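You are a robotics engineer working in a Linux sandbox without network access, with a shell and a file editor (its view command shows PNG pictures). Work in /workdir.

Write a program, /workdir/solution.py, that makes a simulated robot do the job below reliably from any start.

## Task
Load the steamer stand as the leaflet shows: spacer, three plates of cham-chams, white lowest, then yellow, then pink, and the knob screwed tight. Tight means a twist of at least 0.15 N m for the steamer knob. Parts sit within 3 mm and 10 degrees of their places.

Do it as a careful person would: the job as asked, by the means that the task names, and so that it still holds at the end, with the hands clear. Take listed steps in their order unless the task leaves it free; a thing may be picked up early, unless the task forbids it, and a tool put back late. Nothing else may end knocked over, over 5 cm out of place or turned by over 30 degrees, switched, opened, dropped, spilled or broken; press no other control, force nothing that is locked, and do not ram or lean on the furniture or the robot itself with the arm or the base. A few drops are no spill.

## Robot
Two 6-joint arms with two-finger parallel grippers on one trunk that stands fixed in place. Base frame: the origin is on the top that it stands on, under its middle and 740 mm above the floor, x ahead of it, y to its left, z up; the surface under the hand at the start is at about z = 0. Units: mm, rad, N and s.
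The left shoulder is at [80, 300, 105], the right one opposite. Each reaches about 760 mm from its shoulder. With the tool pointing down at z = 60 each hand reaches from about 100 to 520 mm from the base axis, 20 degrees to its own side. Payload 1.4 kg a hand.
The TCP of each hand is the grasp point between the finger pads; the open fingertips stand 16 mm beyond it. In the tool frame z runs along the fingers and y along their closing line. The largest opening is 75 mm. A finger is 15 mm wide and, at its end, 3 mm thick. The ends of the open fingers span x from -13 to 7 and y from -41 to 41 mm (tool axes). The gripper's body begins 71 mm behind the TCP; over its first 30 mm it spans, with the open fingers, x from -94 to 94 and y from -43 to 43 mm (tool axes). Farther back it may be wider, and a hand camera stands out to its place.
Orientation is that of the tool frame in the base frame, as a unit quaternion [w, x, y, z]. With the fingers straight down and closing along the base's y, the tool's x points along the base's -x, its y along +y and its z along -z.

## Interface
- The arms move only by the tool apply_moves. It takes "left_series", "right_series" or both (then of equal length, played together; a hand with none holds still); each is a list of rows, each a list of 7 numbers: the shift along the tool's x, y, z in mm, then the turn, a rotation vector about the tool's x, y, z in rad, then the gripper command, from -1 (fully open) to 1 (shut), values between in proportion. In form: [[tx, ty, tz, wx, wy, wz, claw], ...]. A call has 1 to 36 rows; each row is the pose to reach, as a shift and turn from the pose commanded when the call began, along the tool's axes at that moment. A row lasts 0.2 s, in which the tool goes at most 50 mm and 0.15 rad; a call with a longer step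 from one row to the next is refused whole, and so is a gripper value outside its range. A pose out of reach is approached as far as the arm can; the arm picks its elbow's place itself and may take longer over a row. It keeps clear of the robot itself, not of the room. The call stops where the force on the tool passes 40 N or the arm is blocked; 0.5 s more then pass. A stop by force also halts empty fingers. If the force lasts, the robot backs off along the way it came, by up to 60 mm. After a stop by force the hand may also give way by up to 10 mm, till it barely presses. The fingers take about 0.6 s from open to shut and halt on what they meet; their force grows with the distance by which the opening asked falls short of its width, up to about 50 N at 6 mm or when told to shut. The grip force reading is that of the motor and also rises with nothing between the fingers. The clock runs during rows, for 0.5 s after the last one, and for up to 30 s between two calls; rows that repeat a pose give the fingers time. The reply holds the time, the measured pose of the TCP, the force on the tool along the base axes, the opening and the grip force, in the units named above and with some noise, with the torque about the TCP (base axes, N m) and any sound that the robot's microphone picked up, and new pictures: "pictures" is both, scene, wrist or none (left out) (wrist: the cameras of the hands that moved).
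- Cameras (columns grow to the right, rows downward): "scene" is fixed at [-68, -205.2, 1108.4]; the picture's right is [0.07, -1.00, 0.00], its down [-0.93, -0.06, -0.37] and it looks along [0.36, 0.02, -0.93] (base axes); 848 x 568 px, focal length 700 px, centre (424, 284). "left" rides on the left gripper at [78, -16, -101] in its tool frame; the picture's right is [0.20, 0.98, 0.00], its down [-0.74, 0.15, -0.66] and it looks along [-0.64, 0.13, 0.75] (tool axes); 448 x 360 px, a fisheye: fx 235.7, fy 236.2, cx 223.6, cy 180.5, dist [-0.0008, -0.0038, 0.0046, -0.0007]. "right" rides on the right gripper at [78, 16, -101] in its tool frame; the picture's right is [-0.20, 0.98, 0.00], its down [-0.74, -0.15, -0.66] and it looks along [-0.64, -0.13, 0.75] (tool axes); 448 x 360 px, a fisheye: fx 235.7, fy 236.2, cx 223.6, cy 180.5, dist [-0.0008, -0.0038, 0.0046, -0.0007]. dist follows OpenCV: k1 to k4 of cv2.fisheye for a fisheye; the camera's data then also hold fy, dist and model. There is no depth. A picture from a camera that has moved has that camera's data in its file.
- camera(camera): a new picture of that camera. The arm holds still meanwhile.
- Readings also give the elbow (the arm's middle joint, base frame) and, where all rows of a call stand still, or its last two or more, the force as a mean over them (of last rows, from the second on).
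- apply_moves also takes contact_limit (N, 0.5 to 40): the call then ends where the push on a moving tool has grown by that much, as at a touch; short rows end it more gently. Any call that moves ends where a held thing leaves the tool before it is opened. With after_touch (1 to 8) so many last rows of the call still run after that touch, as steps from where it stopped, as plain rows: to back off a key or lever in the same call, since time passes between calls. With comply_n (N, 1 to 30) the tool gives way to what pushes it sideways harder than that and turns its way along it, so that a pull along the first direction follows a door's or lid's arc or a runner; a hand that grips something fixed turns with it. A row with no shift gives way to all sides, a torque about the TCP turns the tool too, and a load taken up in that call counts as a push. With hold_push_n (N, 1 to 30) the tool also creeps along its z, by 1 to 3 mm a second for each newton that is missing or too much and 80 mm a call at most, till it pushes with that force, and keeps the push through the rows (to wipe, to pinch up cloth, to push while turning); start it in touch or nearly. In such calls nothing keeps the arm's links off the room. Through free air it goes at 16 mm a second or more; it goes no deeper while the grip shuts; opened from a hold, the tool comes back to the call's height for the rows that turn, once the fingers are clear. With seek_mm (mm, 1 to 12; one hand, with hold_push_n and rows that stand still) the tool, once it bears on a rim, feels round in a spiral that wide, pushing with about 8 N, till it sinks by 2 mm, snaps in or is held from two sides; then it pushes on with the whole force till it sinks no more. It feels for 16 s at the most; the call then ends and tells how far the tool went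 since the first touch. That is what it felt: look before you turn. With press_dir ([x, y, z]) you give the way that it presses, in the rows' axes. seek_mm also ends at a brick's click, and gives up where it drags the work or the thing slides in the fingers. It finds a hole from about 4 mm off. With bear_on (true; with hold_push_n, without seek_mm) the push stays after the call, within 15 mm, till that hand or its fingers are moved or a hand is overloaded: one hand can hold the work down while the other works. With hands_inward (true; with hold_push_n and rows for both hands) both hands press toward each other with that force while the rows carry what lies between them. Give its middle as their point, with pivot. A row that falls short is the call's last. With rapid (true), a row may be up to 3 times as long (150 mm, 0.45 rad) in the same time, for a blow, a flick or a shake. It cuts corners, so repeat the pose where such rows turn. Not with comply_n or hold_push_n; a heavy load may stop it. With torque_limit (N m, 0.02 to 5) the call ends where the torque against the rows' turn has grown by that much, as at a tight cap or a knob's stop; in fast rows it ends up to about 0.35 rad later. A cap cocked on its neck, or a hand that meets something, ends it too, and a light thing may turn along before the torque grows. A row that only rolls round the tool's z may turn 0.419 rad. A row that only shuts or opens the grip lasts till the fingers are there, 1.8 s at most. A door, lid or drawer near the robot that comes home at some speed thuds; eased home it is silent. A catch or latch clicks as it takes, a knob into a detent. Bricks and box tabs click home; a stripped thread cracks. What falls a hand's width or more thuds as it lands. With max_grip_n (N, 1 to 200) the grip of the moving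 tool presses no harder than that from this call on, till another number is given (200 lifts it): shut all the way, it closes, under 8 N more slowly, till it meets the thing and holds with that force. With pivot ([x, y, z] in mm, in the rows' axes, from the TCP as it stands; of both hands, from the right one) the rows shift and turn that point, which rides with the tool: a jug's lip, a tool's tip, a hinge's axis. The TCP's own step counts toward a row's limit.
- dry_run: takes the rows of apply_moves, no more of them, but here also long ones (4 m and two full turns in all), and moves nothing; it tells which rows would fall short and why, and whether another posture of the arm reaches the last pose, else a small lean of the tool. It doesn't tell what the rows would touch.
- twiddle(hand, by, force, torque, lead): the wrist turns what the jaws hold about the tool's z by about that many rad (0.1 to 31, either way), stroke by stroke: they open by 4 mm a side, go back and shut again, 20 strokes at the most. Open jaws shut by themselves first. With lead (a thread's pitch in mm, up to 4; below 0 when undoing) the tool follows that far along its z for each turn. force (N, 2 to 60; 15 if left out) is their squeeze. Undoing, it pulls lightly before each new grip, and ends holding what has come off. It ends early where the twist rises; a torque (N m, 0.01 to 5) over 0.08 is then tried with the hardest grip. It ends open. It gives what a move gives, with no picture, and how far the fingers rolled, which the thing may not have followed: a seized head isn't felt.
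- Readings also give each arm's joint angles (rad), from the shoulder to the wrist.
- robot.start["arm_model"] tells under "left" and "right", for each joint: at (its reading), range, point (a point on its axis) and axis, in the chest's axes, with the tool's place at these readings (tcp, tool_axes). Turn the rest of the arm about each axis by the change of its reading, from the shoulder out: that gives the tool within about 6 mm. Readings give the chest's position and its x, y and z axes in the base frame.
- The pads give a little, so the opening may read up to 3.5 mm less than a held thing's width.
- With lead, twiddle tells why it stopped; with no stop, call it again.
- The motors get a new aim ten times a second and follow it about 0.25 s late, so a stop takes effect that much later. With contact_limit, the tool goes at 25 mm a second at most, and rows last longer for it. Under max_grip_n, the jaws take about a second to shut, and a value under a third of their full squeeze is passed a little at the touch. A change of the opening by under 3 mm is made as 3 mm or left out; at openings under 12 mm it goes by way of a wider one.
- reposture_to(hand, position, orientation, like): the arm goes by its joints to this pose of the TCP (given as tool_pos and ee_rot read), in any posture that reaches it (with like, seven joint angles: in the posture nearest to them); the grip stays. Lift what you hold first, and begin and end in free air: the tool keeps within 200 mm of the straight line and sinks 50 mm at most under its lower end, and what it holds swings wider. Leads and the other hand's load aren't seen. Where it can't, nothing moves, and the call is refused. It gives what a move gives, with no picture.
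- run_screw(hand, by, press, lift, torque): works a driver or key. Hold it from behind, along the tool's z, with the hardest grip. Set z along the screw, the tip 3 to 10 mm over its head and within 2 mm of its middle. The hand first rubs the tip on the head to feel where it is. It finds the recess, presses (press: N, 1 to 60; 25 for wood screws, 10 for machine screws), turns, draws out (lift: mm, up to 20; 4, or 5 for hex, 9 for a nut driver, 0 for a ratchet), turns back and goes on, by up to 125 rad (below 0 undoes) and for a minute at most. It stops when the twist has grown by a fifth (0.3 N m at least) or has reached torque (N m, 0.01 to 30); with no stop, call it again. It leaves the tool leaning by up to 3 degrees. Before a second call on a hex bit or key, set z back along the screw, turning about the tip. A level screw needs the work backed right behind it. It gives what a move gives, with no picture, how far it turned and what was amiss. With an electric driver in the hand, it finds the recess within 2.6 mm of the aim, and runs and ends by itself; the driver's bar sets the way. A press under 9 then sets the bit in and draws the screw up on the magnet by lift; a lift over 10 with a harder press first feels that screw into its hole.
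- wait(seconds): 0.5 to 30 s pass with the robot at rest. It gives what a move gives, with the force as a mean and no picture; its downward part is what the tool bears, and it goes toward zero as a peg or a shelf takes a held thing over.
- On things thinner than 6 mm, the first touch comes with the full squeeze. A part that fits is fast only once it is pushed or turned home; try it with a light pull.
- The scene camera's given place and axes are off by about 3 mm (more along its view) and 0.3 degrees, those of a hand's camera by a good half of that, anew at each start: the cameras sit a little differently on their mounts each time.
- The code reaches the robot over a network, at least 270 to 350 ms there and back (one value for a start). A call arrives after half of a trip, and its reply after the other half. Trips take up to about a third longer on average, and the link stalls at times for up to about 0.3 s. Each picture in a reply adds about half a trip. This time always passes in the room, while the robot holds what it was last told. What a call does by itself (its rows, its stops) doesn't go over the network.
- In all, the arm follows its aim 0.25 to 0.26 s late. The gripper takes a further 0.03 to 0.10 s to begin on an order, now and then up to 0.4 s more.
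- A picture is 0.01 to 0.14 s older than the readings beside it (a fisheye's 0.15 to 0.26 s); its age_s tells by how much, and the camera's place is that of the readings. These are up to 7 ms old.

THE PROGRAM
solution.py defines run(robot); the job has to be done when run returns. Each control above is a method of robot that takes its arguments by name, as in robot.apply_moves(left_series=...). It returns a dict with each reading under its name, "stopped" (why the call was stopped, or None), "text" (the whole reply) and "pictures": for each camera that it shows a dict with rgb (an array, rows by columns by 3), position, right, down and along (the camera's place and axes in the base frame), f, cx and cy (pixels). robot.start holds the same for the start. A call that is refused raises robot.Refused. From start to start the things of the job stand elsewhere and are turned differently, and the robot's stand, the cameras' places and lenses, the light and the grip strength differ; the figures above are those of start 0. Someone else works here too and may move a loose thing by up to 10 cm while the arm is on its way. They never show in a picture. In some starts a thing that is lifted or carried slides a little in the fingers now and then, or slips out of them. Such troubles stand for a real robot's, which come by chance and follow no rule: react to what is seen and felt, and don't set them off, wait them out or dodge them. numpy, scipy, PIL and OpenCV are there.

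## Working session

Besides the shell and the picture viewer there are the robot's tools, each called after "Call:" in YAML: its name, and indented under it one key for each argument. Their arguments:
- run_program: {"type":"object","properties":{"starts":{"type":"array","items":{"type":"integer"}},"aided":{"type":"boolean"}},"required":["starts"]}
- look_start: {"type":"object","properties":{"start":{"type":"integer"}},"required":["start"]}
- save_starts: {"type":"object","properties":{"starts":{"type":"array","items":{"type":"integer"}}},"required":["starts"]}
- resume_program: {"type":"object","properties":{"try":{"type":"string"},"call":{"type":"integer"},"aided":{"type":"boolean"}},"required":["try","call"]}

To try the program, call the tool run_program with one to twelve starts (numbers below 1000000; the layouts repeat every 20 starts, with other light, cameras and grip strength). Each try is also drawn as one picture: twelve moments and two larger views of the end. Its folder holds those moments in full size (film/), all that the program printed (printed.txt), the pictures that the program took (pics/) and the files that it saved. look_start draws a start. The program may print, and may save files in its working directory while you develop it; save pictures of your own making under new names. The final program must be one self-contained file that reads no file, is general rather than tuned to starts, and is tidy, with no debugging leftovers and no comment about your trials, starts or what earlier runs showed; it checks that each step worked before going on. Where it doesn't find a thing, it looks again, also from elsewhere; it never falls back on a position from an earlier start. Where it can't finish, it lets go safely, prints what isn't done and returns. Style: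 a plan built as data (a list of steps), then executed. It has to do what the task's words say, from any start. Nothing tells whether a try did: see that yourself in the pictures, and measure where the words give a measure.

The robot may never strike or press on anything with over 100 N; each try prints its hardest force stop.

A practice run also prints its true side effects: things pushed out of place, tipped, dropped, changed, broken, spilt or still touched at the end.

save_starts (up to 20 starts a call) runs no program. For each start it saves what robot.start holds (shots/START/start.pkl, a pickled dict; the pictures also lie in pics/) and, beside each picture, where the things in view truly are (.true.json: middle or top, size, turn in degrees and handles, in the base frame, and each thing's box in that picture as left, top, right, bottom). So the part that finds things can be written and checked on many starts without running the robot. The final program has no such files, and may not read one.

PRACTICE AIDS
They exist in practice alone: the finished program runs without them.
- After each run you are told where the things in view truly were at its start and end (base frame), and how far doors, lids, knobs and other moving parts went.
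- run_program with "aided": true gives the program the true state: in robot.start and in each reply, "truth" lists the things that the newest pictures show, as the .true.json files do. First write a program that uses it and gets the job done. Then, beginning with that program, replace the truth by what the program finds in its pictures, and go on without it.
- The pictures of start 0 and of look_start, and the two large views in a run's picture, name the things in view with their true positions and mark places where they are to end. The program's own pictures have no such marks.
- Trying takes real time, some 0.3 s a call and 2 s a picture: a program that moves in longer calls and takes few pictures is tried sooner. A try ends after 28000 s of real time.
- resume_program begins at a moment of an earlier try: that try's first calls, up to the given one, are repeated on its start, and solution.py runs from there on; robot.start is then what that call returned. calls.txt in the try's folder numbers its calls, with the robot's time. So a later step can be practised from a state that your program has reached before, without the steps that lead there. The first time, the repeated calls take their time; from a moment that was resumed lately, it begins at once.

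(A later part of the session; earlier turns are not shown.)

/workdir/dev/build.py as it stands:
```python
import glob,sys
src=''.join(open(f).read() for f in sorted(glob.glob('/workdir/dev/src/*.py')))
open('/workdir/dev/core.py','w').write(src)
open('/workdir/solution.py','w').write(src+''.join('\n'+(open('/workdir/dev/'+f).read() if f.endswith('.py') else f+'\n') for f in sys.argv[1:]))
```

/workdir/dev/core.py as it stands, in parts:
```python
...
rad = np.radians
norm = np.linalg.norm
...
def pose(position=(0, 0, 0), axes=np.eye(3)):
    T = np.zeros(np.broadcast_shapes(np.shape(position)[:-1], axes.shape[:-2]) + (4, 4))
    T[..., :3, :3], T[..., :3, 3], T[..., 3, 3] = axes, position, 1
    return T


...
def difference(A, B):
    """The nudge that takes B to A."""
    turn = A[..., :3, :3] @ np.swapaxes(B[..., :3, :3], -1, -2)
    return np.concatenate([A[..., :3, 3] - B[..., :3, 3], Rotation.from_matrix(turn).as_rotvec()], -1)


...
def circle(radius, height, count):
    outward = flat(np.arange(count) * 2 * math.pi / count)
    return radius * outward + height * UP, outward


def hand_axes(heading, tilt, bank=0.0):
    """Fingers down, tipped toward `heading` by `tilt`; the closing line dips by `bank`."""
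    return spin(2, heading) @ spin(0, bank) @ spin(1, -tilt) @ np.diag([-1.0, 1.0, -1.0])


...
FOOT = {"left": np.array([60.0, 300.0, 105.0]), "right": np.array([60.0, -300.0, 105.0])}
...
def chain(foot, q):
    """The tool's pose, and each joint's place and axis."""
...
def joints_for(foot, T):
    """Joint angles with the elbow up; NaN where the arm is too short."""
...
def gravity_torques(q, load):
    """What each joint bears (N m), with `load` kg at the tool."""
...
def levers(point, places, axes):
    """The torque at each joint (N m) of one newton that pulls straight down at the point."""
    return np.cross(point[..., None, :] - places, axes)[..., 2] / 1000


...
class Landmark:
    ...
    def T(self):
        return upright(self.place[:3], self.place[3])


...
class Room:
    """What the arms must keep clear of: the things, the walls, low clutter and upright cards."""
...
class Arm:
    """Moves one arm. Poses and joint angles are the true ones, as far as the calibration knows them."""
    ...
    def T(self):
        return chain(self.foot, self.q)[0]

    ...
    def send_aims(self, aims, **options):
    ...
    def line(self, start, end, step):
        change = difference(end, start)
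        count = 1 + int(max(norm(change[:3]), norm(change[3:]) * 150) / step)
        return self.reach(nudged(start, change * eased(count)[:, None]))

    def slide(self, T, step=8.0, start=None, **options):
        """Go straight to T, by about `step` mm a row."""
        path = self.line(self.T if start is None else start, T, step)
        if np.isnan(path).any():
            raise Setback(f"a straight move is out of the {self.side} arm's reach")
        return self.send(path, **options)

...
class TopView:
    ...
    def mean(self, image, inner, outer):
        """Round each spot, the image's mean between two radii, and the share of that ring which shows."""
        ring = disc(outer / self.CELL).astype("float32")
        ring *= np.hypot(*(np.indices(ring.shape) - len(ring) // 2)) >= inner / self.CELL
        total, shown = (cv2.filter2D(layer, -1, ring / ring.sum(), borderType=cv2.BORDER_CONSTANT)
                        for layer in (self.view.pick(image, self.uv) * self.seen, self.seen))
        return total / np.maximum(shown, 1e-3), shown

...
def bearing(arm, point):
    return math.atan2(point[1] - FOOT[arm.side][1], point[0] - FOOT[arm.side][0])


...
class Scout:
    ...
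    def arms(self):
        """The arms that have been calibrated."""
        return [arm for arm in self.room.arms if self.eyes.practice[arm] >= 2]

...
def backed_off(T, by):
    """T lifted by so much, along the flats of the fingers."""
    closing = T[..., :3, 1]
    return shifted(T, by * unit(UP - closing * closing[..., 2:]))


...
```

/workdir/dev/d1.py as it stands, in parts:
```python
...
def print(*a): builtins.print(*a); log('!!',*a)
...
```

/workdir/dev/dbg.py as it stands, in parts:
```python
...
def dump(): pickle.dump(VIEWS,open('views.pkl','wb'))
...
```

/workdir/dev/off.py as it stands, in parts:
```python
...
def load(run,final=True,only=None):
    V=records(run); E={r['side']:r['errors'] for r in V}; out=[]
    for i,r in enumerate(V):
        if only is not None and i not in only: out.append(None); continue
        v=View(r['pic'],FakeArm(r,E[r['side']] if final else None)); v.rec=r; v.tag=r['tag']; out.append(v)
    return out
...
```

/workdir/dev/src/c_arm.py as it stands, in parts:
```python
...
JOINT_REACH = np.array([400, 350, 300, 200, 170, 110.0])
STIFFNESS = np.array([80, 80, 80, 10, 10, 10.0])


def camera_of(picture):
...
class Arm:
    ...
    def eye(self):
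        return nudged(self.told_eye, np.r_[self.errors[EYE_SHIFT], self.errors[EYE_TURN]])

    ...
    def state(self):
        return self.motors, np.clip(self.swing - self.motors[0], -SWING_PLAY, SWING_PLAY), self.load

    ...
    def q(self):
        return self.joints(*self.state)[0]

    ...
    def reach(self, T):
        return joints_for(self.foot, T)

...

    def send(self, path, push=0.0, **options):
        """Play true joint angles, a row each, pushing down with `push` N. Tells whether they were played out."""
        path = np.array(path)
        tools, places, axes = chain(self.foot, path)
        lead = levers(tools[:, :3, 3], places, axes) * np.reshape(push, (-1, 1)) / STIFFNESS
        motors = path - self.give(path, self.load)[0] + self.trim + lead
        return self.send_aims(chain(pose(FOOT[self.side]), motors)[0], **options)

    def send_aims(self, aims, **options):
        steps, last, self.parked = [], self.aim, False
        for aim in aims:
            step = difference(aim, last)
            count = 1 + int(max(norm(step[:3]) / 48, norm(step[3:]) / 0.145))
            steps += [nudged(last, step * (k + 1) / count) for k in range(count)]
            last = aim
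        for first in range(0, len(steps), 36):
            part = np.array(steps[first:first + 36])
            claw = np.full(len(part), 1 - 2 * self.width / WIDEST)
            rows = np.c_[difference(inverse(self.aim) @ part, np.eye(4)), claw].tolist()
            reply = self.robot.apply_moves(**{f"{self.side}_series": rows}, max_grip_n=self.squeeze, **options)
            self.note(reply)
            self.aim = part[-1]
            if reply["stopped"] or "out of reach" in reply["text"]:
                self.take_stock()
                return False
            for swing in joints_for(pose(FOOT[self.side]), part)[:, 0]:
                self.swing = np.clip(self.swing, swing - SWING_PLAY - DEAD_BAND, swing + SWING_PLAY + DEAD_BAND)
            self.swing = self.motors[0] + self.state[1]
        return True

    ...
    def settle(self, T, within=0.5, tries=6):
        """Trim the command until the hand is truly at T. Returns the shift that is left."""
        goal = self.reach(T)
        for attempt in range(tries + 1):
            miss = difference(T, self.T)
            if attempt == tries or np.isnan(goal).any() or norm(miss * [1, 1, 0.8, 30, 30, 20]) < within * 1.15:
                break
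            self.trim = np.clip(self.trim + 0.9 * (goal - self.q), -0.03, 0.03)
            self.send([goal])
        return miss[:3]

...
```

View /workdir/dev/v/a.png

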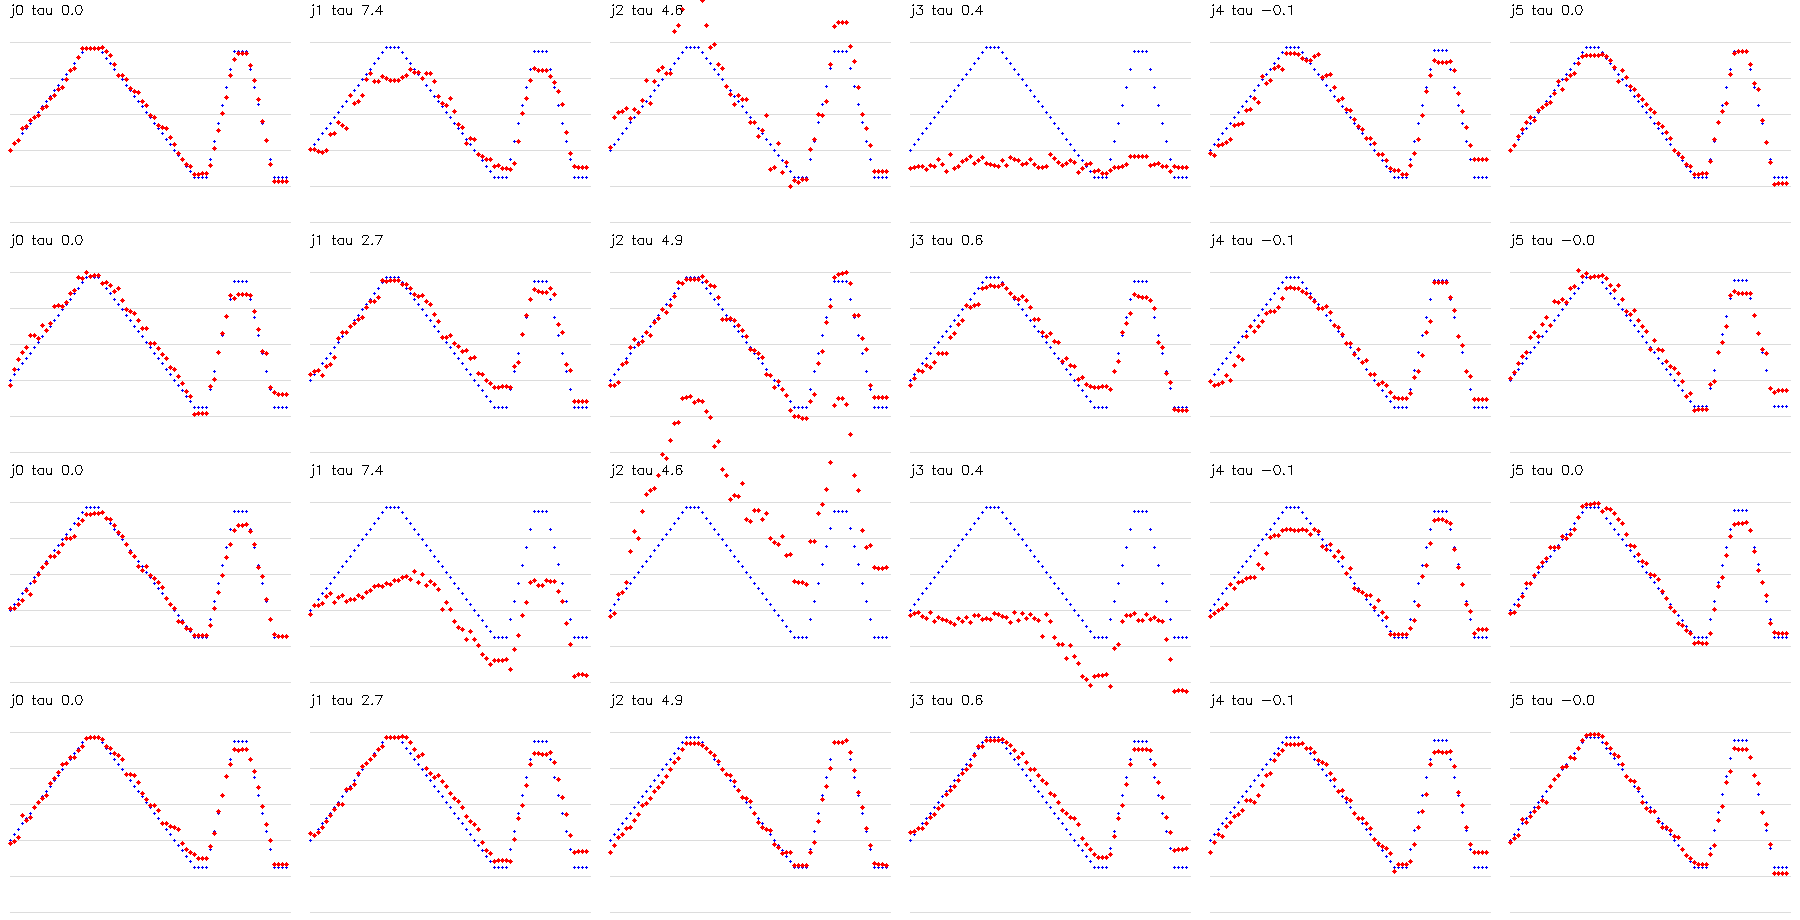

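```bash
cd /workdir; cat > dev/t52.py <<'E'
exec(open('/workdir/dev/off.py').read())
for run in('023_start25','023_start21'):
    D=pickle.load(open('runs/%s/stair.pkl'%run,'rb')); d=[x for x in D if x[0]=='right']; F=pose(FOOT['right'])
    C=chain(F,np.array([x[2] for x in d]))[0]; M=chain(F,np.array([x[3] for x in d]))[0]; E=difference(M,C)
    print(run,'step',(C[1,:3,3]-C[0,:3,3]).round(2))
    for k in range(3): print('xyz'[k],' '.join('%.1f'%e for e in E[:,k]))
E
python3 dev/t52.py; sed -n 80,84p runs/023_start25/calls.txt
```

```text
023_start25 step [-0.91  1.09 -1.47]
x 1.4 1.3 0.8 0.1 0.4 0.4 0.3 1.7 2.3 2.4 1.9 0.9 0.7 0.8 0.6 1.2 1.2 0.7 0.9 1.0 1.1 1.1 1.1 -0.2 -0.5 -0.7 -1.2 -1.4 -0.5 -1.0 -1.2 -1.1 -1.8 -1.4 -1.4 -1.0 -1.3 -2.0 -0.4 -0.3 -0.3 -0.2 -0.6 -1.0 -0.6 -0.4 -0.3 -0.2 -0.2 -0.2 0.8 2.2 1.5 1.3 1.6 2.4 1.6 1.4 1.4 1.3 -0.7 -0.2 -0.1 -0.6 -1.5 -0.1 -0.5 -0.4 -0.4 -0.4
y -0.6 -0.1 0.1 -0.1 0.1 0.2 0.3 -0.4 0.0 0.3 0.5 1.2 0.5 -0.3 -0.4 -0.0 -0.7 0.1 -0.6 -0.2 -0.6 -0.5 -0.5 -0.7 0.3 0.7 0.6 1.6 1.3 1.3 1.6 1.7 1.6 1.1 1.5 0.6 1.1 1.8 1.4 2.1 1.0 1.9 1.4 1.6 1.4 1.5 -0.2 -0.1 -0.1 -0.1 0.1 -1.5 -1.3 -1.5 -1.1 -1.0 -2.1 -1.7 -1.7 -1.7 0.6 1.2 0.6 0.8 2.2 1.2 2.6 2.4 2.4 2.4
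z 0.4 1.2 1.9 1.4 1.4 0.6 0.2 0.0 0.3 0.8 1.6 0.8 0.9 0.9 1.3 1.2 1.1 0.2 -0.3 0.6 0.6 0.6 0.6 -0.7 -1.3 -1.6 -2.1 -1.8 -0.4 -1.0 -2.1 -2.1 -2.1 -0.9 -1.5 -1.4 -1.8 -2.4 -2.3 -1.4 -1.9 -1.7 -2.1 -2.4 -2.1 -1.1 -1.4 -1.4 -1.3 -1.3 1.6 2.7 2.5 1.9 0.6 1.0 0.6 0.4 0.3 0.3 -3.0 -2.7 -3.6 -4.3 -3.7 -2.6 -1.9 -1.9 -1.9 -1.9
023_start21 step [-0.91  1.09 -1.47]
x 0.6 0.6 0.6 0.9 1.3 1.7 1.7 1.6 1.5 1.7 1.4 1.5 1.8 1.6 1.6 1.6 1.1 0.7 0.9 0.9 0.9 0.9 0.9 -0.1 -0.2 -0.7 -1.1 -1.1 -1.6 -1.4 -1.6 -2.3 -1.4 -1.1 -1.6 -1.4 -1.3 -0.8 -0.3 -1.3 -1.8 -1.6 -1.8 -1.0 -1.4 -1.7 -1.4 -0.9 -0.9 -0.9 0.2 1.3 1.1 1.4 1.5 1.5 1.1 1.1 1.0 1.0 -1.3 -1.5 -1.2 -1.5 -1.0 -1.6 -1.2 -1.2 -1.2 -1.2
y -1.4 -1.4 -1.4 0.1 -0.7 -1.1 -0.7 -0.9 -1.3 -1.2 -0.6 -1.3 -1.1 -0.4 -0.6 -0.7 -0.9 -0.7 -0.9 -0.5 -0.4 -0.4 -0.4 0.4 0.2 0.9 1.1 1.3 1.6 0.7 1.1 1.6 1.0 0.6 0.3 0.6 0.7 0.9 0.4 1.1 1.4 1.5 2.0 1.2 1.4 1.7 1.1 1.2 1.2 1.2 -0.8 -1.5 -1.0 -1.4 -1.2 -1.1 -1.8 -1.9 -1.9 -1.9 0.4 1.3 1.2 1.3 1.1 1.3 1.3 1.3 1.3 1.3
z 0.7 1.5 1.5 1.9 1.8 2.4 2.0 1.9 2.0 1.4 1.8 1.7 1.2 1.3 1.4 1.3 1.4 1.3 1.2 0.8 0.8 0.8 0.8 -0.3 -1.2 -1.3 -1.4 -1.3 -1.8 -1.0 -1.5 -1.8 -2.2 -1.9 -2.7 -2.6 -1.9 -1.7 -1.6 -1.7 -2.5 -1.7 -2.2 -0.9 -1.5 -2.5 -1.4 -1.3 -1.3 -1.3 1.9 2.5 1.7 1.8 2.1 1.8 1.4 1.4 1.4 1.3 -1.6 -2.5 -2.2 -2.7 -2.6 -2.5 -2.6 -2.5 -2.5 -2.4
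80 92.1 s apply_moves
81 93.2 s apply_moves
82 94.2 s apply_moves
83 95.3 s apply_moves
84 96.4 s apply_moves
```

```bash
cd /workdir/dev; cat > x7.py <<'E'
def run(robot):
    room=Room(); room.arms=[Arm(robot,side,room) for side in FOOT]; D=[]; rng=np.random.default_rng(1)
    for a,P,t in ((room.arms[0],(500,400,150),35),(room.arms[0],(230,380,130),10),(room.arms[1],(480,-330,150),35),(room.arms[1],(300,-250,150),20)):
        a.slide(pose([*a.T[:2,3],215],hand_axes(0,rad(30))),15); a.slide(pose(P,hand_axes(bearing(a,P)+.3,rad(t))),15)
        q0=joints_for(pose(FOOT[a.side]),a.aim); off=np.zeros(6)
        for i in range(45):
            off=.8*off+rng.normal(0,rad(.45),6); q=q0+off
            a.send_aims([chain(pose(FOOT[a.side]),q)[0]]); D.append((a.side,P,q,a.motors.copy(),np.array(a.reply[a.side+'_joint angles']),gravity_torques(q,0)))
    pickle.dump(D,open('stair.pkl','wb'))
E
python3 build.py dbg.py x7.py
```

```text
(no output)
```

Call:
run_program:
  starts: [25,22]
  aided: true

```text
start 25: the program ran to its end; ended at 217 s after 188 calls; force stops 0; side effects: none; picture: runs/024_start25/film.png
truly, at the start (base frame, mm): steamer stand middle [359.0, 69.0, 84.0], turned -86.0 degrees; spacer sleeve middle [338.0, 192.0, 12.0], turned -127.0 degrees; steamer plate middle [229.0, 271.0, 20.0], turned -91.0 degrees; white cham-cham middle [406.0, -46.0, 10.0], turned 8.0 degrees; white cham-cham middle [171.0, 13.0, 10.0], turned 32.0 degrees; white cham-cham middle [300.0, -134.0, 22.0], turned -139.0 degrees; white cham-cham middle [510.0, -155.0, 10.0], turned 104.0 degrees; steamer plate middle [471.0, 510.0, 20.0], turned 52.0 degrees; yellow cham-cham middle [406.0, -145.0, 22.0], turned -19.0 degrees; yellow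 cham-cham middle [495.0, -241.0, 10.0], turned 93.0 degrees; yellow cham-cham middle [496.0, 38.0, 10.0], turned -105.0 degrees; yellow cham-cham middle [502.0, -89.0, 12.0], turned -12.0 degrees; steamer plate middle [453.0, 276.0, 20.0], turned -89.0 degrees; pink cham-cham middle [310.0, -44.0, 10.0], turned 39.0 degrees; pink cham-cham middle [220.0, -236.0, 10.0], turned 62.0 degrees; pink cham-cham middle [195.0, -105.0, 10.0], turned -90.0 degrees
truly, at the end (base frame, mm): steamer stand middle [359.0, 69.0, 84.0], turned -86.0 degrees; spacer sleeve middle [338.0, 192.0, 12.0], turned -127.0 degrees; steamer plate middle [229.0, 271.0, 20.0], turned -91.0 degrees; white cham-cham middle [406.0, -46.0, 10.0], turned 8.0 degrees; white cham-cham middle [171.0, 13.0, 10.0], turned 32.0 degrees; white cham-cham middle [300.0, -134.0, 22.0], turned -139.0 degrees; white cham-cham middle [510.0, -155.0, 10.0], turned 104.0 degrees; steamer plate middle [471.0, 510.0, 20.0], turned 52.0 degrees; yellow cham-cham middle [406.0, -145.0, 22.0], turned -19.0 degrees; yellow cham-cham middle [495.0, -241.0, 10.0], turned 93.0 degrees; yellow cham-cham middle [496.0, 38.0, 10.0], turned -105.0 degrees; yellow cham-cham middle [502.0, -89.0, 12.0], turned -12.0 degrees; steamer plate middle [453.0, 276.0, 20.0], turned -89.0 degrees; pink cham-cham middle [310.0, -44.0, 10.0], turned 39.0 degrees; pink cham-cham middle [220.0, -236.0, 10.0], turned 62.0 degrees; pink cham-cham middle [195.0, -105.0, 10.0], turned -90.0 degrees

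start 22: the program ran to its end; ended at 216 s after 188 calls; force stops 0; side effects: none; picture: runs/024_start22/film.png
truly, at the start (base frame, mm): steamer stand middle [343.0, 70.0, 84.0], turned -91.0 degrees; spacer sleeve middle [238.0, 18.0, 12.0], turned 56.0 degrees; steamer plate middle [338.0, 289.0, 20.0], turned -13.0 degrees; white cham-cham middle [498.0, -177.0, 10.0], turned 104.0 degrees; white cham-cham middle [145.0, -31.0, 10.0], turned 27.0 degrees; white cham-cham middle [206.0, -100.0, 10.0], turned 76.0 degrees; white cham-cham middle [294.0, -27.0, 10.0], turned -176.0 degrees; steamer plate middle [418.0, 510.0, 20.0], turned -156.0 degrees; yellow cham-cham middle [506.0, -270.0, 10.0], turned -170.0 degrees; yellow cham-cham middle [289.0, -231.0, 22.0], turned 16.0 degrees; yellow cham-cham middle [169.0, 144.0, 10.0], turned 18.0 degrees; yellow cham-cham middle [346.0, -82.0, 22.0], turned 49.0 degrees; steamer plate middle [577.0, 246.0, 20.0], turned -81.0 degrees; pink cham-cham middle [442.0, -210.0, 22.0], turned -106.0 degrees; pink cham-cham middle [211.0, -296.0, 10.0], turned 17.0 degrees; pink cham-cham middle [380.0, -205.0, 22.0], turned -151.0 degrees
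truly, at the end (base frame, mm): steamer stand middle [343.0, 70.0, 84.0], turned -91.0 degrees; spacer sleeve middle [238.0, 18.0, 12.0], turned 56.0 degrees; steamer plate middle [338.0, 289.0, 20.0], turned -13.0 degrees; white cham-cham middle [498.0, -177.0, 10.0], turned 104.0 degrees; white cham-cham middle [145.0, -31.0, 10.0], turned 27.0 degrees; white cham-cham middle [206.0, -100.0, 10.0], turned 76.0 degrees; white cham-cham middle [294.0, -27.0, 10.0], turned -176.0 degrees; steamer plate middle [418.0, 510.0, 20.0], turned -156.0 degrees; yellow cham-cham middle [506.0, -270.0, 10.0], turned -170.0 degrees; yellow cham-cham middle [289.0, -231.0, 22.0], turned 16.0 degrees; yellow cham-cham middle [169.0, 144.0, 10.0], turned 18.0 degrees; yellow cham-cham middle [346.0, -82.0, 22.0], turned 49.0 degrees; steamer plate middle [577.0, 246.0, 20.0], turned -81.0 degrees; pink cham-cham middle [442.0, -210.0, 22.0], turned -106.0 degrees; pink cham-cham middle [211.0, -296.0, 10.0], turned 17.0 degrees; pink cham-cham middle [380.0, -205.0, 22.0], turned -151.0 degrees
```

```bash
cd /workdir; cat > dev/t53.py <<'E'
import pickle,numpy as np,cv2
np.set_printoptions(suppress=True,precision=2,linewidth=200)
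W,H=230,130; im=np.full((8*H,6*W,3),255,'uint8'); r=0
for run in('024_start25','024_start22'):
  D=pickle.load(open('runs/%s/stair.pkl'%run,'rb'))
  for b in range(4):
    d=D[45*b:45*b+45]; c=np.degrees([x[2] for x in d]); m=np.degrees([x[3] for x in d]); J=np.degrees([x[4] for x in d])[:,[0,1,3,4,5,6]]
    sg=np.sign([np.corrcoef(m[:,j],J[:,j])[0,1] for j in range(6)]); off=(m-J*sg).mean(0); J=J*sg+off
    if b==0: print(sg,off,(m-J).std(0))
    ask=c[1:]-J[:-1]; did=J[1:]-J[:-1]; out=[]
    for j in range(6):
        o=np.array([j*W+W//2,r*H+H//2]); f=lambda x,y:(int(o[0]+x*75),int(o[1]-y*75))
        cv2.line(im,f(-1.4,0),f(1.4,0),(200,200,200)); cv2.line(im,f(0,-.8),f(0,.8),(200,200,200)); cv2.line(im,f(-.8,-.8),f(.8,.8),(200,200,200))
        for x,y in zip(ask[:,j],did[:,j]): cv2.circle(im,f(x,y),2,(0,0,255),-1)
        lag=ask[:,j]-did[:,j]; u=did[:,j]>.12; w=did[:,j]<-.12
        out.append('t%.1f d%.2f b%.2f s%.2f'%(d[0][5][j],(lag[u].mean()-lag[w].mean())/2,(lag[u].mean()+lag[w].mean())/2,np.r_[lag[u]-lag[u].mean(),lag[w]-lag[w].mean()].std()))
    print(run[-2:],d[0][0][0],' | '.join(out)); r+=1
cv2.imwrite('dev/v/a.png',im)
E
python3 dev/t53.py
```

```text
[-1.  1.  1.  1.  1. -1.] [ -0.01   0.01 -90.03   0.01 -90.01  -0.  ] [0.04 0.06 0.09 0.08 0.06 0.06]
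25 l t0.0 d0.10 b0.05 s0.13 | t8.1 d0.32 b-0.09 s0.15 | t5.5 d-0.01 b0.18 s0.32 | t0.8 d0.11 b-0.24 s0.28 | t-0.1 d0.14 b-0.08 s0.16 | t-0.0 d0.13 b-0.04 s0.14
25 l t0.0 d0.08 b0.09 s0.20 | t2.5 d0.11 b-0.02 s0.14 | t4.9 d0.17 b0.08 s0.18 | t0.2 d0.14 b-0.02 s0.17 | t-0.0 d0.12 b-0.08 s0.16 | t-0.0 d0.17 b0.07 s0.19
25 r t0.0 d0.15 b0.01 s0.14 | t7.2 d0.27 b-0.04 s0.22 | t5.5 d0.12 b-0.05 s0.32 | t0.8 d0.01 b0.02 s0.33 | t-0.1 d0.16 b0.11 s0.15 | t-0.0 d0.14 b-0.06 s0.15
25 r t0.0 d0.11 b-0.03 s0.18 | t3.3 d0.24 b-0.03 s0.22 | t5.1 d0.15 b0.05 s0.15 | t0.5 d0.18 b-0.08 s0.18 | t-0.0 d0.12 b0.07 s0.16 | t-0.0 d0.23 b-0.09 s0.20
[-1.  1.  1.  1.  1. -1.] [ -0.01  -0.   -89.99  -0.03 -90.01  -0.  ] [0.04 0.06 0.1  0.1  0.08 0.05]
22 l t0.0 d0.13 b0.02 s0.14 | t8.1 d0.32 b-0.15 s0.16 | t5.5 d0.10 b0.19 s0.23 | t0.8 d0.05 b-0.09 s0.18 | t-0.1 d0.16 b-0.04 s0.18 | t-0.0 d0.17 b-0.06 s0.14
22 l t0.0 d0.11 b0.10 s0.14 | t2.5 d0.18 b-0.21 s0.13 | t4.9 d0.19 b0.17 s0.14 | t0.2 d0.14 b-0.12 s0.13 | t-0.0 d0.15 b-0.09 s0.16 | t-0.0 d0.12 b0.08 s0.19
22 r t0.0 d0.10 b-0.05 s0.15 | t7.2 d0.28 b-0.04 s0.21 | t5.5 d0.01 b-0.03 s0.21 | t0.8 d0.03 b-0.02 s0.18 | t-0.1 d0.17 b0.06 s0.19 | t-0.0 d0.17 b0.04 s0.16
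22 r t0.0 d0.10 b-0.04 s0.15 | t3.3 d0.18 b0.10 s0.16 | t5.1 d0.13 b-0.17 s0.19 | t0.5 d0.16 b0.05 s0.18 | t-0.0 d0.12 b0.15 s0.12 | t-0.0 d0.14 b0.01 s0.16
```

View /workdir/dev/v/a.png

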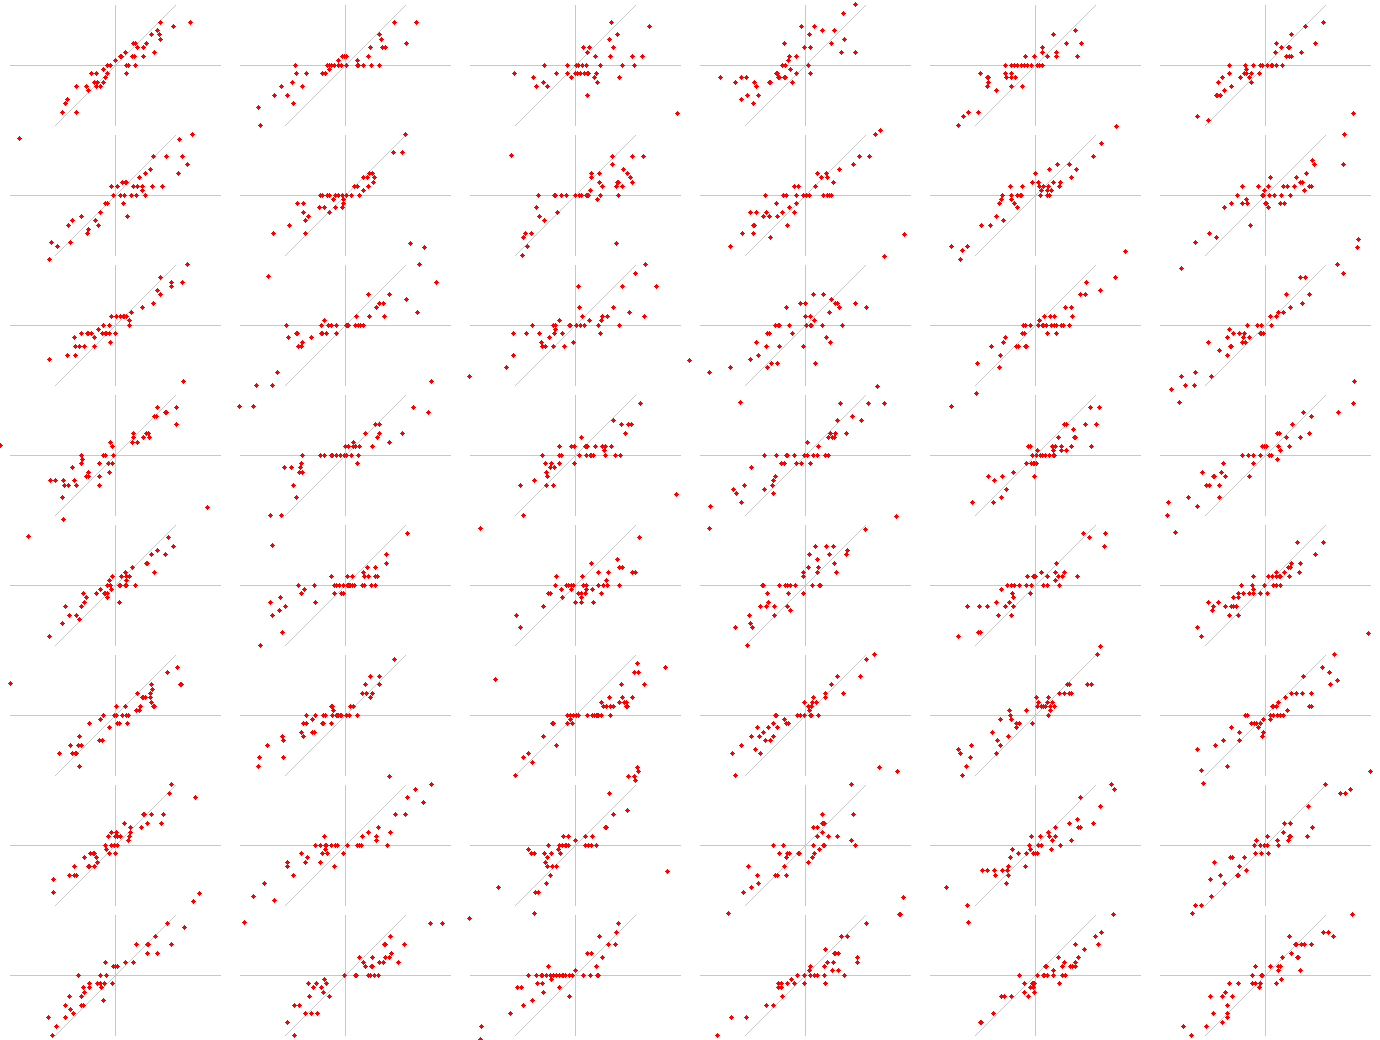

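```bash
cd /workdir; cat > dev/t54.py <<'E'
import pickle,numpy as np,cv2
np.set_printoptions(suppress=True,precision=2,linewidth=200)
R=[];RES=[]
for run in('024_start25','024_start22'):
  D=pickle.load(open('runs/%s/stair.pkl'%run,'rb'))
  for b in range(4):
    d=D[45*b:45*b+45]; c=np.degrees([x[2] for x in d]); J=np.degrees([x[4] for x in d])[:,[0,1,3,4,5,6]]*[-1,1,1,1,1,-1]+[0,0,-90,0,-90,0]
    lag=(c-J)[1:]; did=np.diff(J,axis=0); res=np.zeros_like(lag)*np.nan
    for j in range(6):
        for s in(1,-1):
            k=s*did[:,j]>.08; res[k,j]=lag[k,j]-lag[k,j].mean()
    RES.append(res); R.append((res,J[1:],did,np.diff(c,axis=0)))
for j in range(6):
    near=[];far=[];tm=[];X=[]
    for res,J,did,dc in R:
        k=np.flatnonzero(~np.isnan(res[:,j]))
        for a in k:
            X.append((res[a,j]*np.sign(did[a,j]),abs(did[a,j])))
            for b in k[k>a]:
                if b==a+1: tm.append((res[a,j],res[b,j]))
                elif b>a+3 and abs(J[a,j]-J[b,j])<.07: near.append((res[a,j],res[b,j]))
    cc=lambda x:np.corrcoef(np.array(x).T)[0,1]
    print(j,'same place %.2f (%d) next call %.2f size %.2f'%(cc(near),len(near),cc(tm),cc(X)))
A=np.vstack(RES); A=np.nan_to_num(A); print(np.corrcoef(A.T))
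a,b=np.nan_to_num(np.vstack(RES[:4])),np.nan_to_num(np.vstack(RES[4:])); print('between starts',[round(np.corrcoef(a[:,j],b[:,j])[0,1],2) for j in range(6)])
E
python3 dev/t54.py
```

```text
0 same place 0.84 (286) next call 0.82 size -0.23
1 same place 0.12 (208) next call 0.09 size -0.04
2 same place 0.05 (136) next call 0.27 size -0.10
3 same place -0.04 (270) next call 0.28 size 0.10
4 same place 0.55 (263) next call 0.82 size -0.15
5 same place 0.80 (183) next call 0.88 size -0.12
[[ 1.    0.01 -0.02 -0.07 -0.15  0.12]
 [ 0.01  1.   -0.29  0.28 -0.06  0.12]
 [-0.02 -0.29  1.   -0.44 -0.12 -0.  ]
 [-0.07  0.28 -0.44  1.   -0.06  0.03]
 [-0.15 -0.06 -0.12 -0.06  1.   -0.12]
 [ 0.12  0.12 -0.    0.03 -0.12  1.  ]]
between starts [np.float64(0.89), np.float64(0.01), np.float64(0.27), np.float64(0.21), np.float64(0.79), np.float64(0.84)]
```

```bash
cd /workdir; cat > dev/t55.py <<'E'
import pickle,numpy as np,cv2
W,H=1500,150; im=np.full((6*H,W,3),255,'uint8')
for run,col in(('024_start25',(0,0,255)),('024_start22',(255,0,0))):
    d=pickle.load(open('runs/%s/stair.pkl'%run,'rb')); c=np.degrees([x[2] for x in d]); J=np.degrees([x[4] for x in d])[:,[0,1,3,4,5,6]]*[-1,1,1,1,1,-1]+[0,0,-90,0,-90,0]
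    lag=(c-J)[1:]; did=np.diff(J,axis=0)
    for j in range(6):
        f=lambda i,y:(int(10+i*8),int(j*H+H/2-y*100)); cv2.line(im,f(0,0),f(185,0),(200,200,200))
        for b in range(4):
            k=np.arange(45*b,45*b+44); cc=c[k+1,j]-c[k+1,j].mean()
            cv2.polylines(im,[np.array([f(i,.3*y) for i,y in zip(k,cc)])],False,(0,170,0))
            for i in k:
                if abs(did[i,j])>.08: cv2.circle(im,f(i,lag[i,j]-np.sign(did[i,j])*[.15,.27,.15,.15,.17,.17][j]),2,col,-1)
cv2.imwrite('dev/v/a.png',im)
E
python3 dev/t55.py
```

```text
(no output)
```

View /workdir/dev/v/a.png

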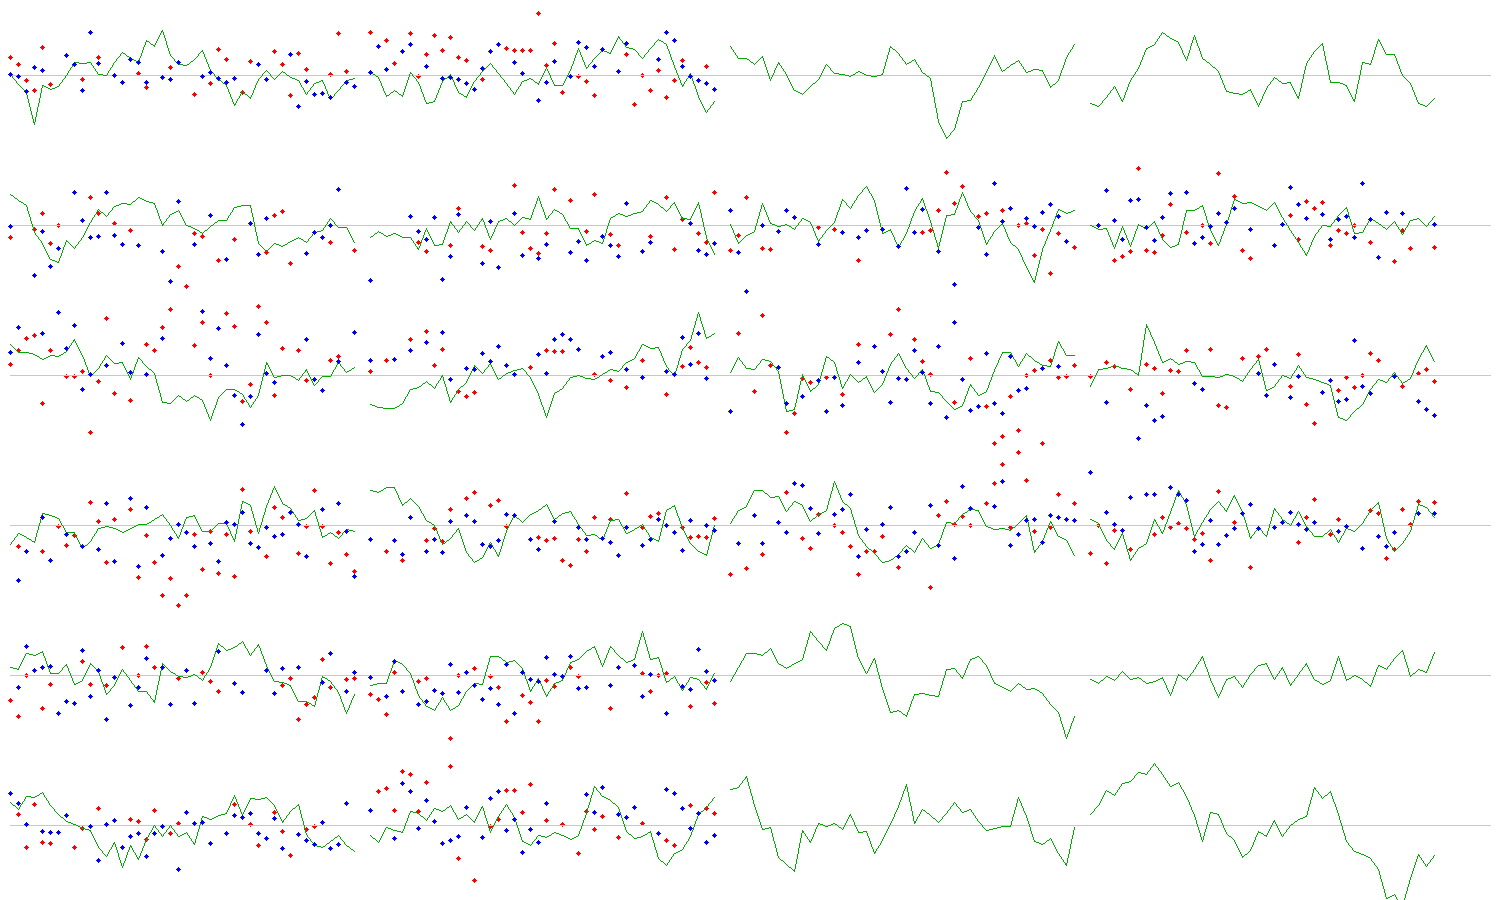

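```bash
cd /workdir/dev; cat > ed.py <<'E'
def sub(f,a,b,n=1):
    s=open('/workdir/dev/src/'+f).read(); assert s.count(a)>=1,(f,a); assert n==0 or s.count(a)==1,('many',f,a); open('/workdir/dev/src/'+f,'w').write(s.replace(a,b))
def between(f,a,z,b):
    s=open('/workdir/dev/src/'+f).read(); i=s.index(a); j=s.index(z,i) if z else len(s); open('/workdir/dev/src/'+f,'w').write(s[:i]+b+s[j:])
E
python3 - <<'E'
from ed import *
between('c_arm.py','''    def send(self, path''','''    def send_aims''','''    def send(self, path, push=0.0, **options):
        """Play true joint angles, a row each, pushing down with `push` N. Tells whether they were played out.
        The command leads each joint by what friction and play take up."""
        path = np.array(path)
        give, torques = self.give(path, self.load)
        bands = FRICTION + FRICTION_PER_TORQUE * np.abs(torques)
        lead, leads = -self.state[1] * np.eye(6)[0], []
        for step, band in zip(np.diff(path, axis=0, prepend=self.q[None]), bands):
            lead = np.clip(lead + LEAD_GAIN * step, -band, band)
            leads.append(lead)
        tools, places, axes = chain(self.foot, path)
        flex = levers(tools[:, :3, 3], places, axes) * (np.reshape(push, (-1, 1)) - 9.81 * self.load) / STIFFNESS
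        return self.send_aims(chain(pose(FOOT[self.side]), path - give + leads + flex + self.trim)[0], **options)

''')
sub('c_arm.py','''STIFFNESS = np.array([80, 80, 80, 10, 10, 10.0])
''','''STIFFNESS = np.array([80, 80, 80, 10, 10, 10.0])
FRICTION, FRICTION_PER_TORQUE, LEAD_GAIN = rad([0.28, 0.12, 0.08, 0.14, 0.16, 0.16]), rad(0.025), 1.3
''')
sub('c_arm.py','self.trim + 0.9 * (goal - self.q), -0.03, 0.03)','self.trim + TRIM_GAIN * (goal - self.q), -0.01, 0.01)')
sub('c_arm.py','STIFFNESS = np','TRIM_GAIN = 0.25\nSTIFFNESS = np')
E
cat > x7.py <<'E'
def run(robot):
    global LEAD_GAIN,TRIM_GAIN
    room=Room(); room.arms=[Arm(robot,side,room) for side in FOOT]; D=[]; rng=np.random.default_rng(1)
    for a in room.arms: a.slide(pose([*a.T[:2,3],215],hand_axes(0,rad(30))),15)
    for a,P,t in ((room.arms[0],(480,400,130),35),(room.arms[0],(230,380,130),10),(room.arms[1],(480,-330,130),35),(room.arms[1],(330,-200,130),20)):
        for mode,(LEAD_GAIN,TRIM_GAIN) in enumerate(((1.3,.25),(2.5,.15),(.7,.4))*2):
            T=pose(P+rng.normal(0,8,3),hand_axes(bearing(a,P)+rng.normal(0,.4),rad(t)))
            a.trim=np.zeros(6); a.slide(backed_off(T,45),25); a.slide(T,6); E=[difference(T,a.T)]
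            for i in range(5):
                g=a.reach(T); a.trim=a.trim+TRIM_GAIN*(g-a.q); a.send([g]); E.append(difference(T,a.T))
            D.append((mode%3,E))
    pickle.dump(D,open('stair.pkl','wb'))
E
python3 build.py dbg.py x7.py; cat > t56.py <<'E'
import pickle,numpy as np,glob,sys
np.set_printoptions(suppress=True,precision=2,linewidth=200)
D=sum((pickle.load(open(f,'rb')) for f in glob.glob('/workdir/runs/%s_*/stair.pkl'%sys.argv[1])),[])
for m in sorted({d[0] for d in D}):
    E=np.array([d[1] for d in D if d[0]==m]); h=np.hypot(E[...,0],E[...,1])
    print(m,'horiz rms',np.sqrt((h**2).mean(0)),'z rms',np.sqrt((E[...,2]**2).mean(0)),'z mean',E[...,2].mean(0),'best-so-far',np.minimum.accumulate(np.linalg.norm(E[...,:3]*[1,1,.6],axis=2),1).mean(0),'rot',np.degrees(np.linalg.norm(E[...,3:],axis=2)).mean().round(2))
E
```

```text
(no output)
```

Call:
run_program:
  starts: [25,22]
  aided: true

```text
start 25: the program ran to its end; ended at 240 s after 170 calls; force stops 0; side effects: none; picture: runs/025_start25/film.png
truly, at the start (base frame, mm): steamer stand middle [359.0, 69.0, 84.0], turned -86.0 degrees; spacer sleeve middle [338.0, 192.0, 12.0], turned -127.0 degrees; steamer plate middle [229.0, 271.0, 20.0], turned -91.0 degrees; white cham-cham middle [406.0, -46.0, 10.0], turned 8.0 degrees; white cham-cham middle [171.0, 13.0, 10.0], turned 32.0 degrees; white cham-cham middle [300.0, -134.0, 22.0], turned -139.0 degrees; white cham-cham middle [510.0, -155.0, 10.0], turned 104.0 degrees; steamer plate middle [471.0, 510.0, 20.0], turned 52.0 degrees; yellow cham-cham middle [406.0, -145.0, 22.0], turned -19.0 degrees; yellow cham-cham middle [495.0, -241.0, 10.0], turned 93.0 degrees; yellow cham-cham middle [496.0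, 38.0, 10.0], turned -105.0 degrees; yellow cham-cham middle [502.0, -89.0, 12.0], turned -12.0 degrees; steamer plate middle [453.0, 276.0, 20.0], turned -89.0 degrees; pink cham-cham middle [310.0, -44.0, 10.0], turned 39.0 degrees; pink cham-cham middle [220.0, -236.0, 10.0], turned 62.0 degrees; pink cham-cham middle [195.0, -105.0, 10.0], turned -90.0 degrees
truly, at the end (base frame, mm): steamer stand middle [359.0, 69.0, 84.0], turned -86.0 degrees; spacer sleeve middle [338.0, 192.0, 12.0], turned -127.0 degrees; steamer plate middle [229.0, 271.0, 20.0], turned -91.0 degrees; white cham-cham middle [406.0, -46.0, 10.0], turned 8.0 degrees; white cham-cham middle [171.0, 13.0, 10.0], turned 32.0 degrees; white cham-cham middle [300.0, -134.0, 22.0], turned -139.0 degrees; white cham-cham middle [510.0, -155.0, 10.0], turned 104.0 degrees; steamer plate middle [471.0, 510.0, 20.0], turned 52.0 degrees; yellow cham-cham middle [406.0, -145.0, 22.0], turned -19.0 degrees; yellow cham-cham middle [495.0, -241.0, 10.0], turned 93.0 degrees; yellow cham-cham middle [496.0, 38.0, 10.0], turned -105.0 degrees; yellow cham-cham middle [502.0, -89.0, 12.0], turned -12.0 degrees; steamer plate middle [453.0, 276.0, 20.0], turned -89.0 degrees; pink cham-cham middle [310.0, -44.0, 10.0], turned 39.0 degrees; pink cham-cham middle [220.0, -236.0, 10.0], turned 62.0 degrees; pink cham-cham middle [195.0, -105.0, 10.0], turned -90.0 degrees

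start 22: the program ran to its end; ended at 238 s after 170 calls; force stops 0; side effects: none; picture: runs/025_start22/film.png
truly, at the start (base frame, mm): steamer stand middle [343.0, 70.0, 84.0], turned -91.0 degrees; spacer sleeve middle [238.0, 18.0, 12.0], turned 56.0 degrees; steamer plate middle [338.0, 289.0, 20.0], turned -13.0 degrees; white cham-cham middle [498.0, -177.0, 10.0], turned 104.0 degrees; white cham-cham middle [145.0, -31.0, 10.0], turned 27.0 degrees; white cham-cham middle [206.0, -100.0, 10.0], turned 76.0 degrees; white cham-cham middle [294.0, -27.0, 10.0], turned -176.0 degrees; steamer plate middle [418.0, 510.0, 20.0], turned -156.0 degrees; yellow cham-cham middle [506.0, -270.0, 10.0], turned -170.0 degrees; yellow cham-cham middle [289.0, -231.0, 22.0], turned 16.0 degrees; yellow cham-cham middle [169.0, 144.0, 10.0], turned 18.0 degrees; yellow cham-cham middle [346.0, -82.0, 22.0], turned 49.0 degrees; steamer plate middle [577.0, 246.0, 20.0], turned -81.0 degrees; pink cham-cham middle [442.0, -210.0, 22.0], turned -106.0 degrees; pink cham-cham middle [211.0, -296.0, 10.0], turned 17.0 degrees; pink cham-cham middle [380.0, -205.0, 22.0], turned -151.0 degrees
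truly, at the end (base frame, mm): steamer stand middle [343.0, 70.0, 84.0], turned -91.0 degrees; spacer sleeve middle [238.0, 18.0, 12.0], turned 56.0 degrees; steamer plate middle [338.0, 289.0, 20.0], turned -13.0 degrees; white cham-cham middle [498.0, -177.0, 10.0], turned 104.0 degrees; white cham-cham middle [145.0, -31.0, 10.0], turned 27.0 degrees; white cham-cham middle [206.0, -100.0, 10.0], turned 76.0 degrees; white cham-cham middle [294.0, -27.0, 10.0], turned -176.0 degrees; steamer plate middle [418.0, 510.0, 20.0], turned -156.0 degrees; yellow cham-cham middle [506.0, -270.0, 10.0], turned -170.0 degrees; yellow cham-cham middle [289.0, -231.0, 22.0], turned 16.0 degrees; yellow cham-cham middle [169.0, 144.0, 10.0], turned 18.0 degrees; yellow cham-cham middle [346.0, -82.0, 22.0], turned 49.0 degrees; steamer plate middle [577.0, 246.0, 20.0], turned -81.0 degrees; pink cham-cham middle [442.0, -210.0, 22.0], turned -106.0 degrees; pink cham-cham middle [211.0, -296.0, 10.0], turned 17.0 degrees; pink cham-cham middle [380.0, -205.0, 22.0], turned -151.0 degrees
```

```bash
cd /workdir/dev; python3 t56.py 025
```

```text
0 horiz rms [0.93 0.72 0.66 0.72 0.45 0.61] z rms [1.14 0.89 0.9  0.54 0.46 0.25] z mean [-0.63  0.37  0.17  0.06  0.19 -0.09] best-so-far [1.04 0.75 0.59 0.57 0.46 0.41] rot 0.21
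1 horiz rms [0.77 0.72 0.53 0.47 0.61 0.51] z rms [0.82 0.52 0.43 0.36 0.41 0.38] z mean [-0.2   0.17  0.12 -0.    0.11  0.1 ] best-so-far [0.85 0.58 0.44 0.37 0.36 0.33] rot 0.22
2 horiz rms [0.79 0.58 0.77 0.56 0.59 0.59] z rms [0.89 0.74 0.72 0.49 0.46 0.68] z mean [-0.46  0.25  0.28  0.1   0.13  0.43] best-so-far [0.88 0.64 0.59 0.5  0.47 0.46] rot 0.18
```

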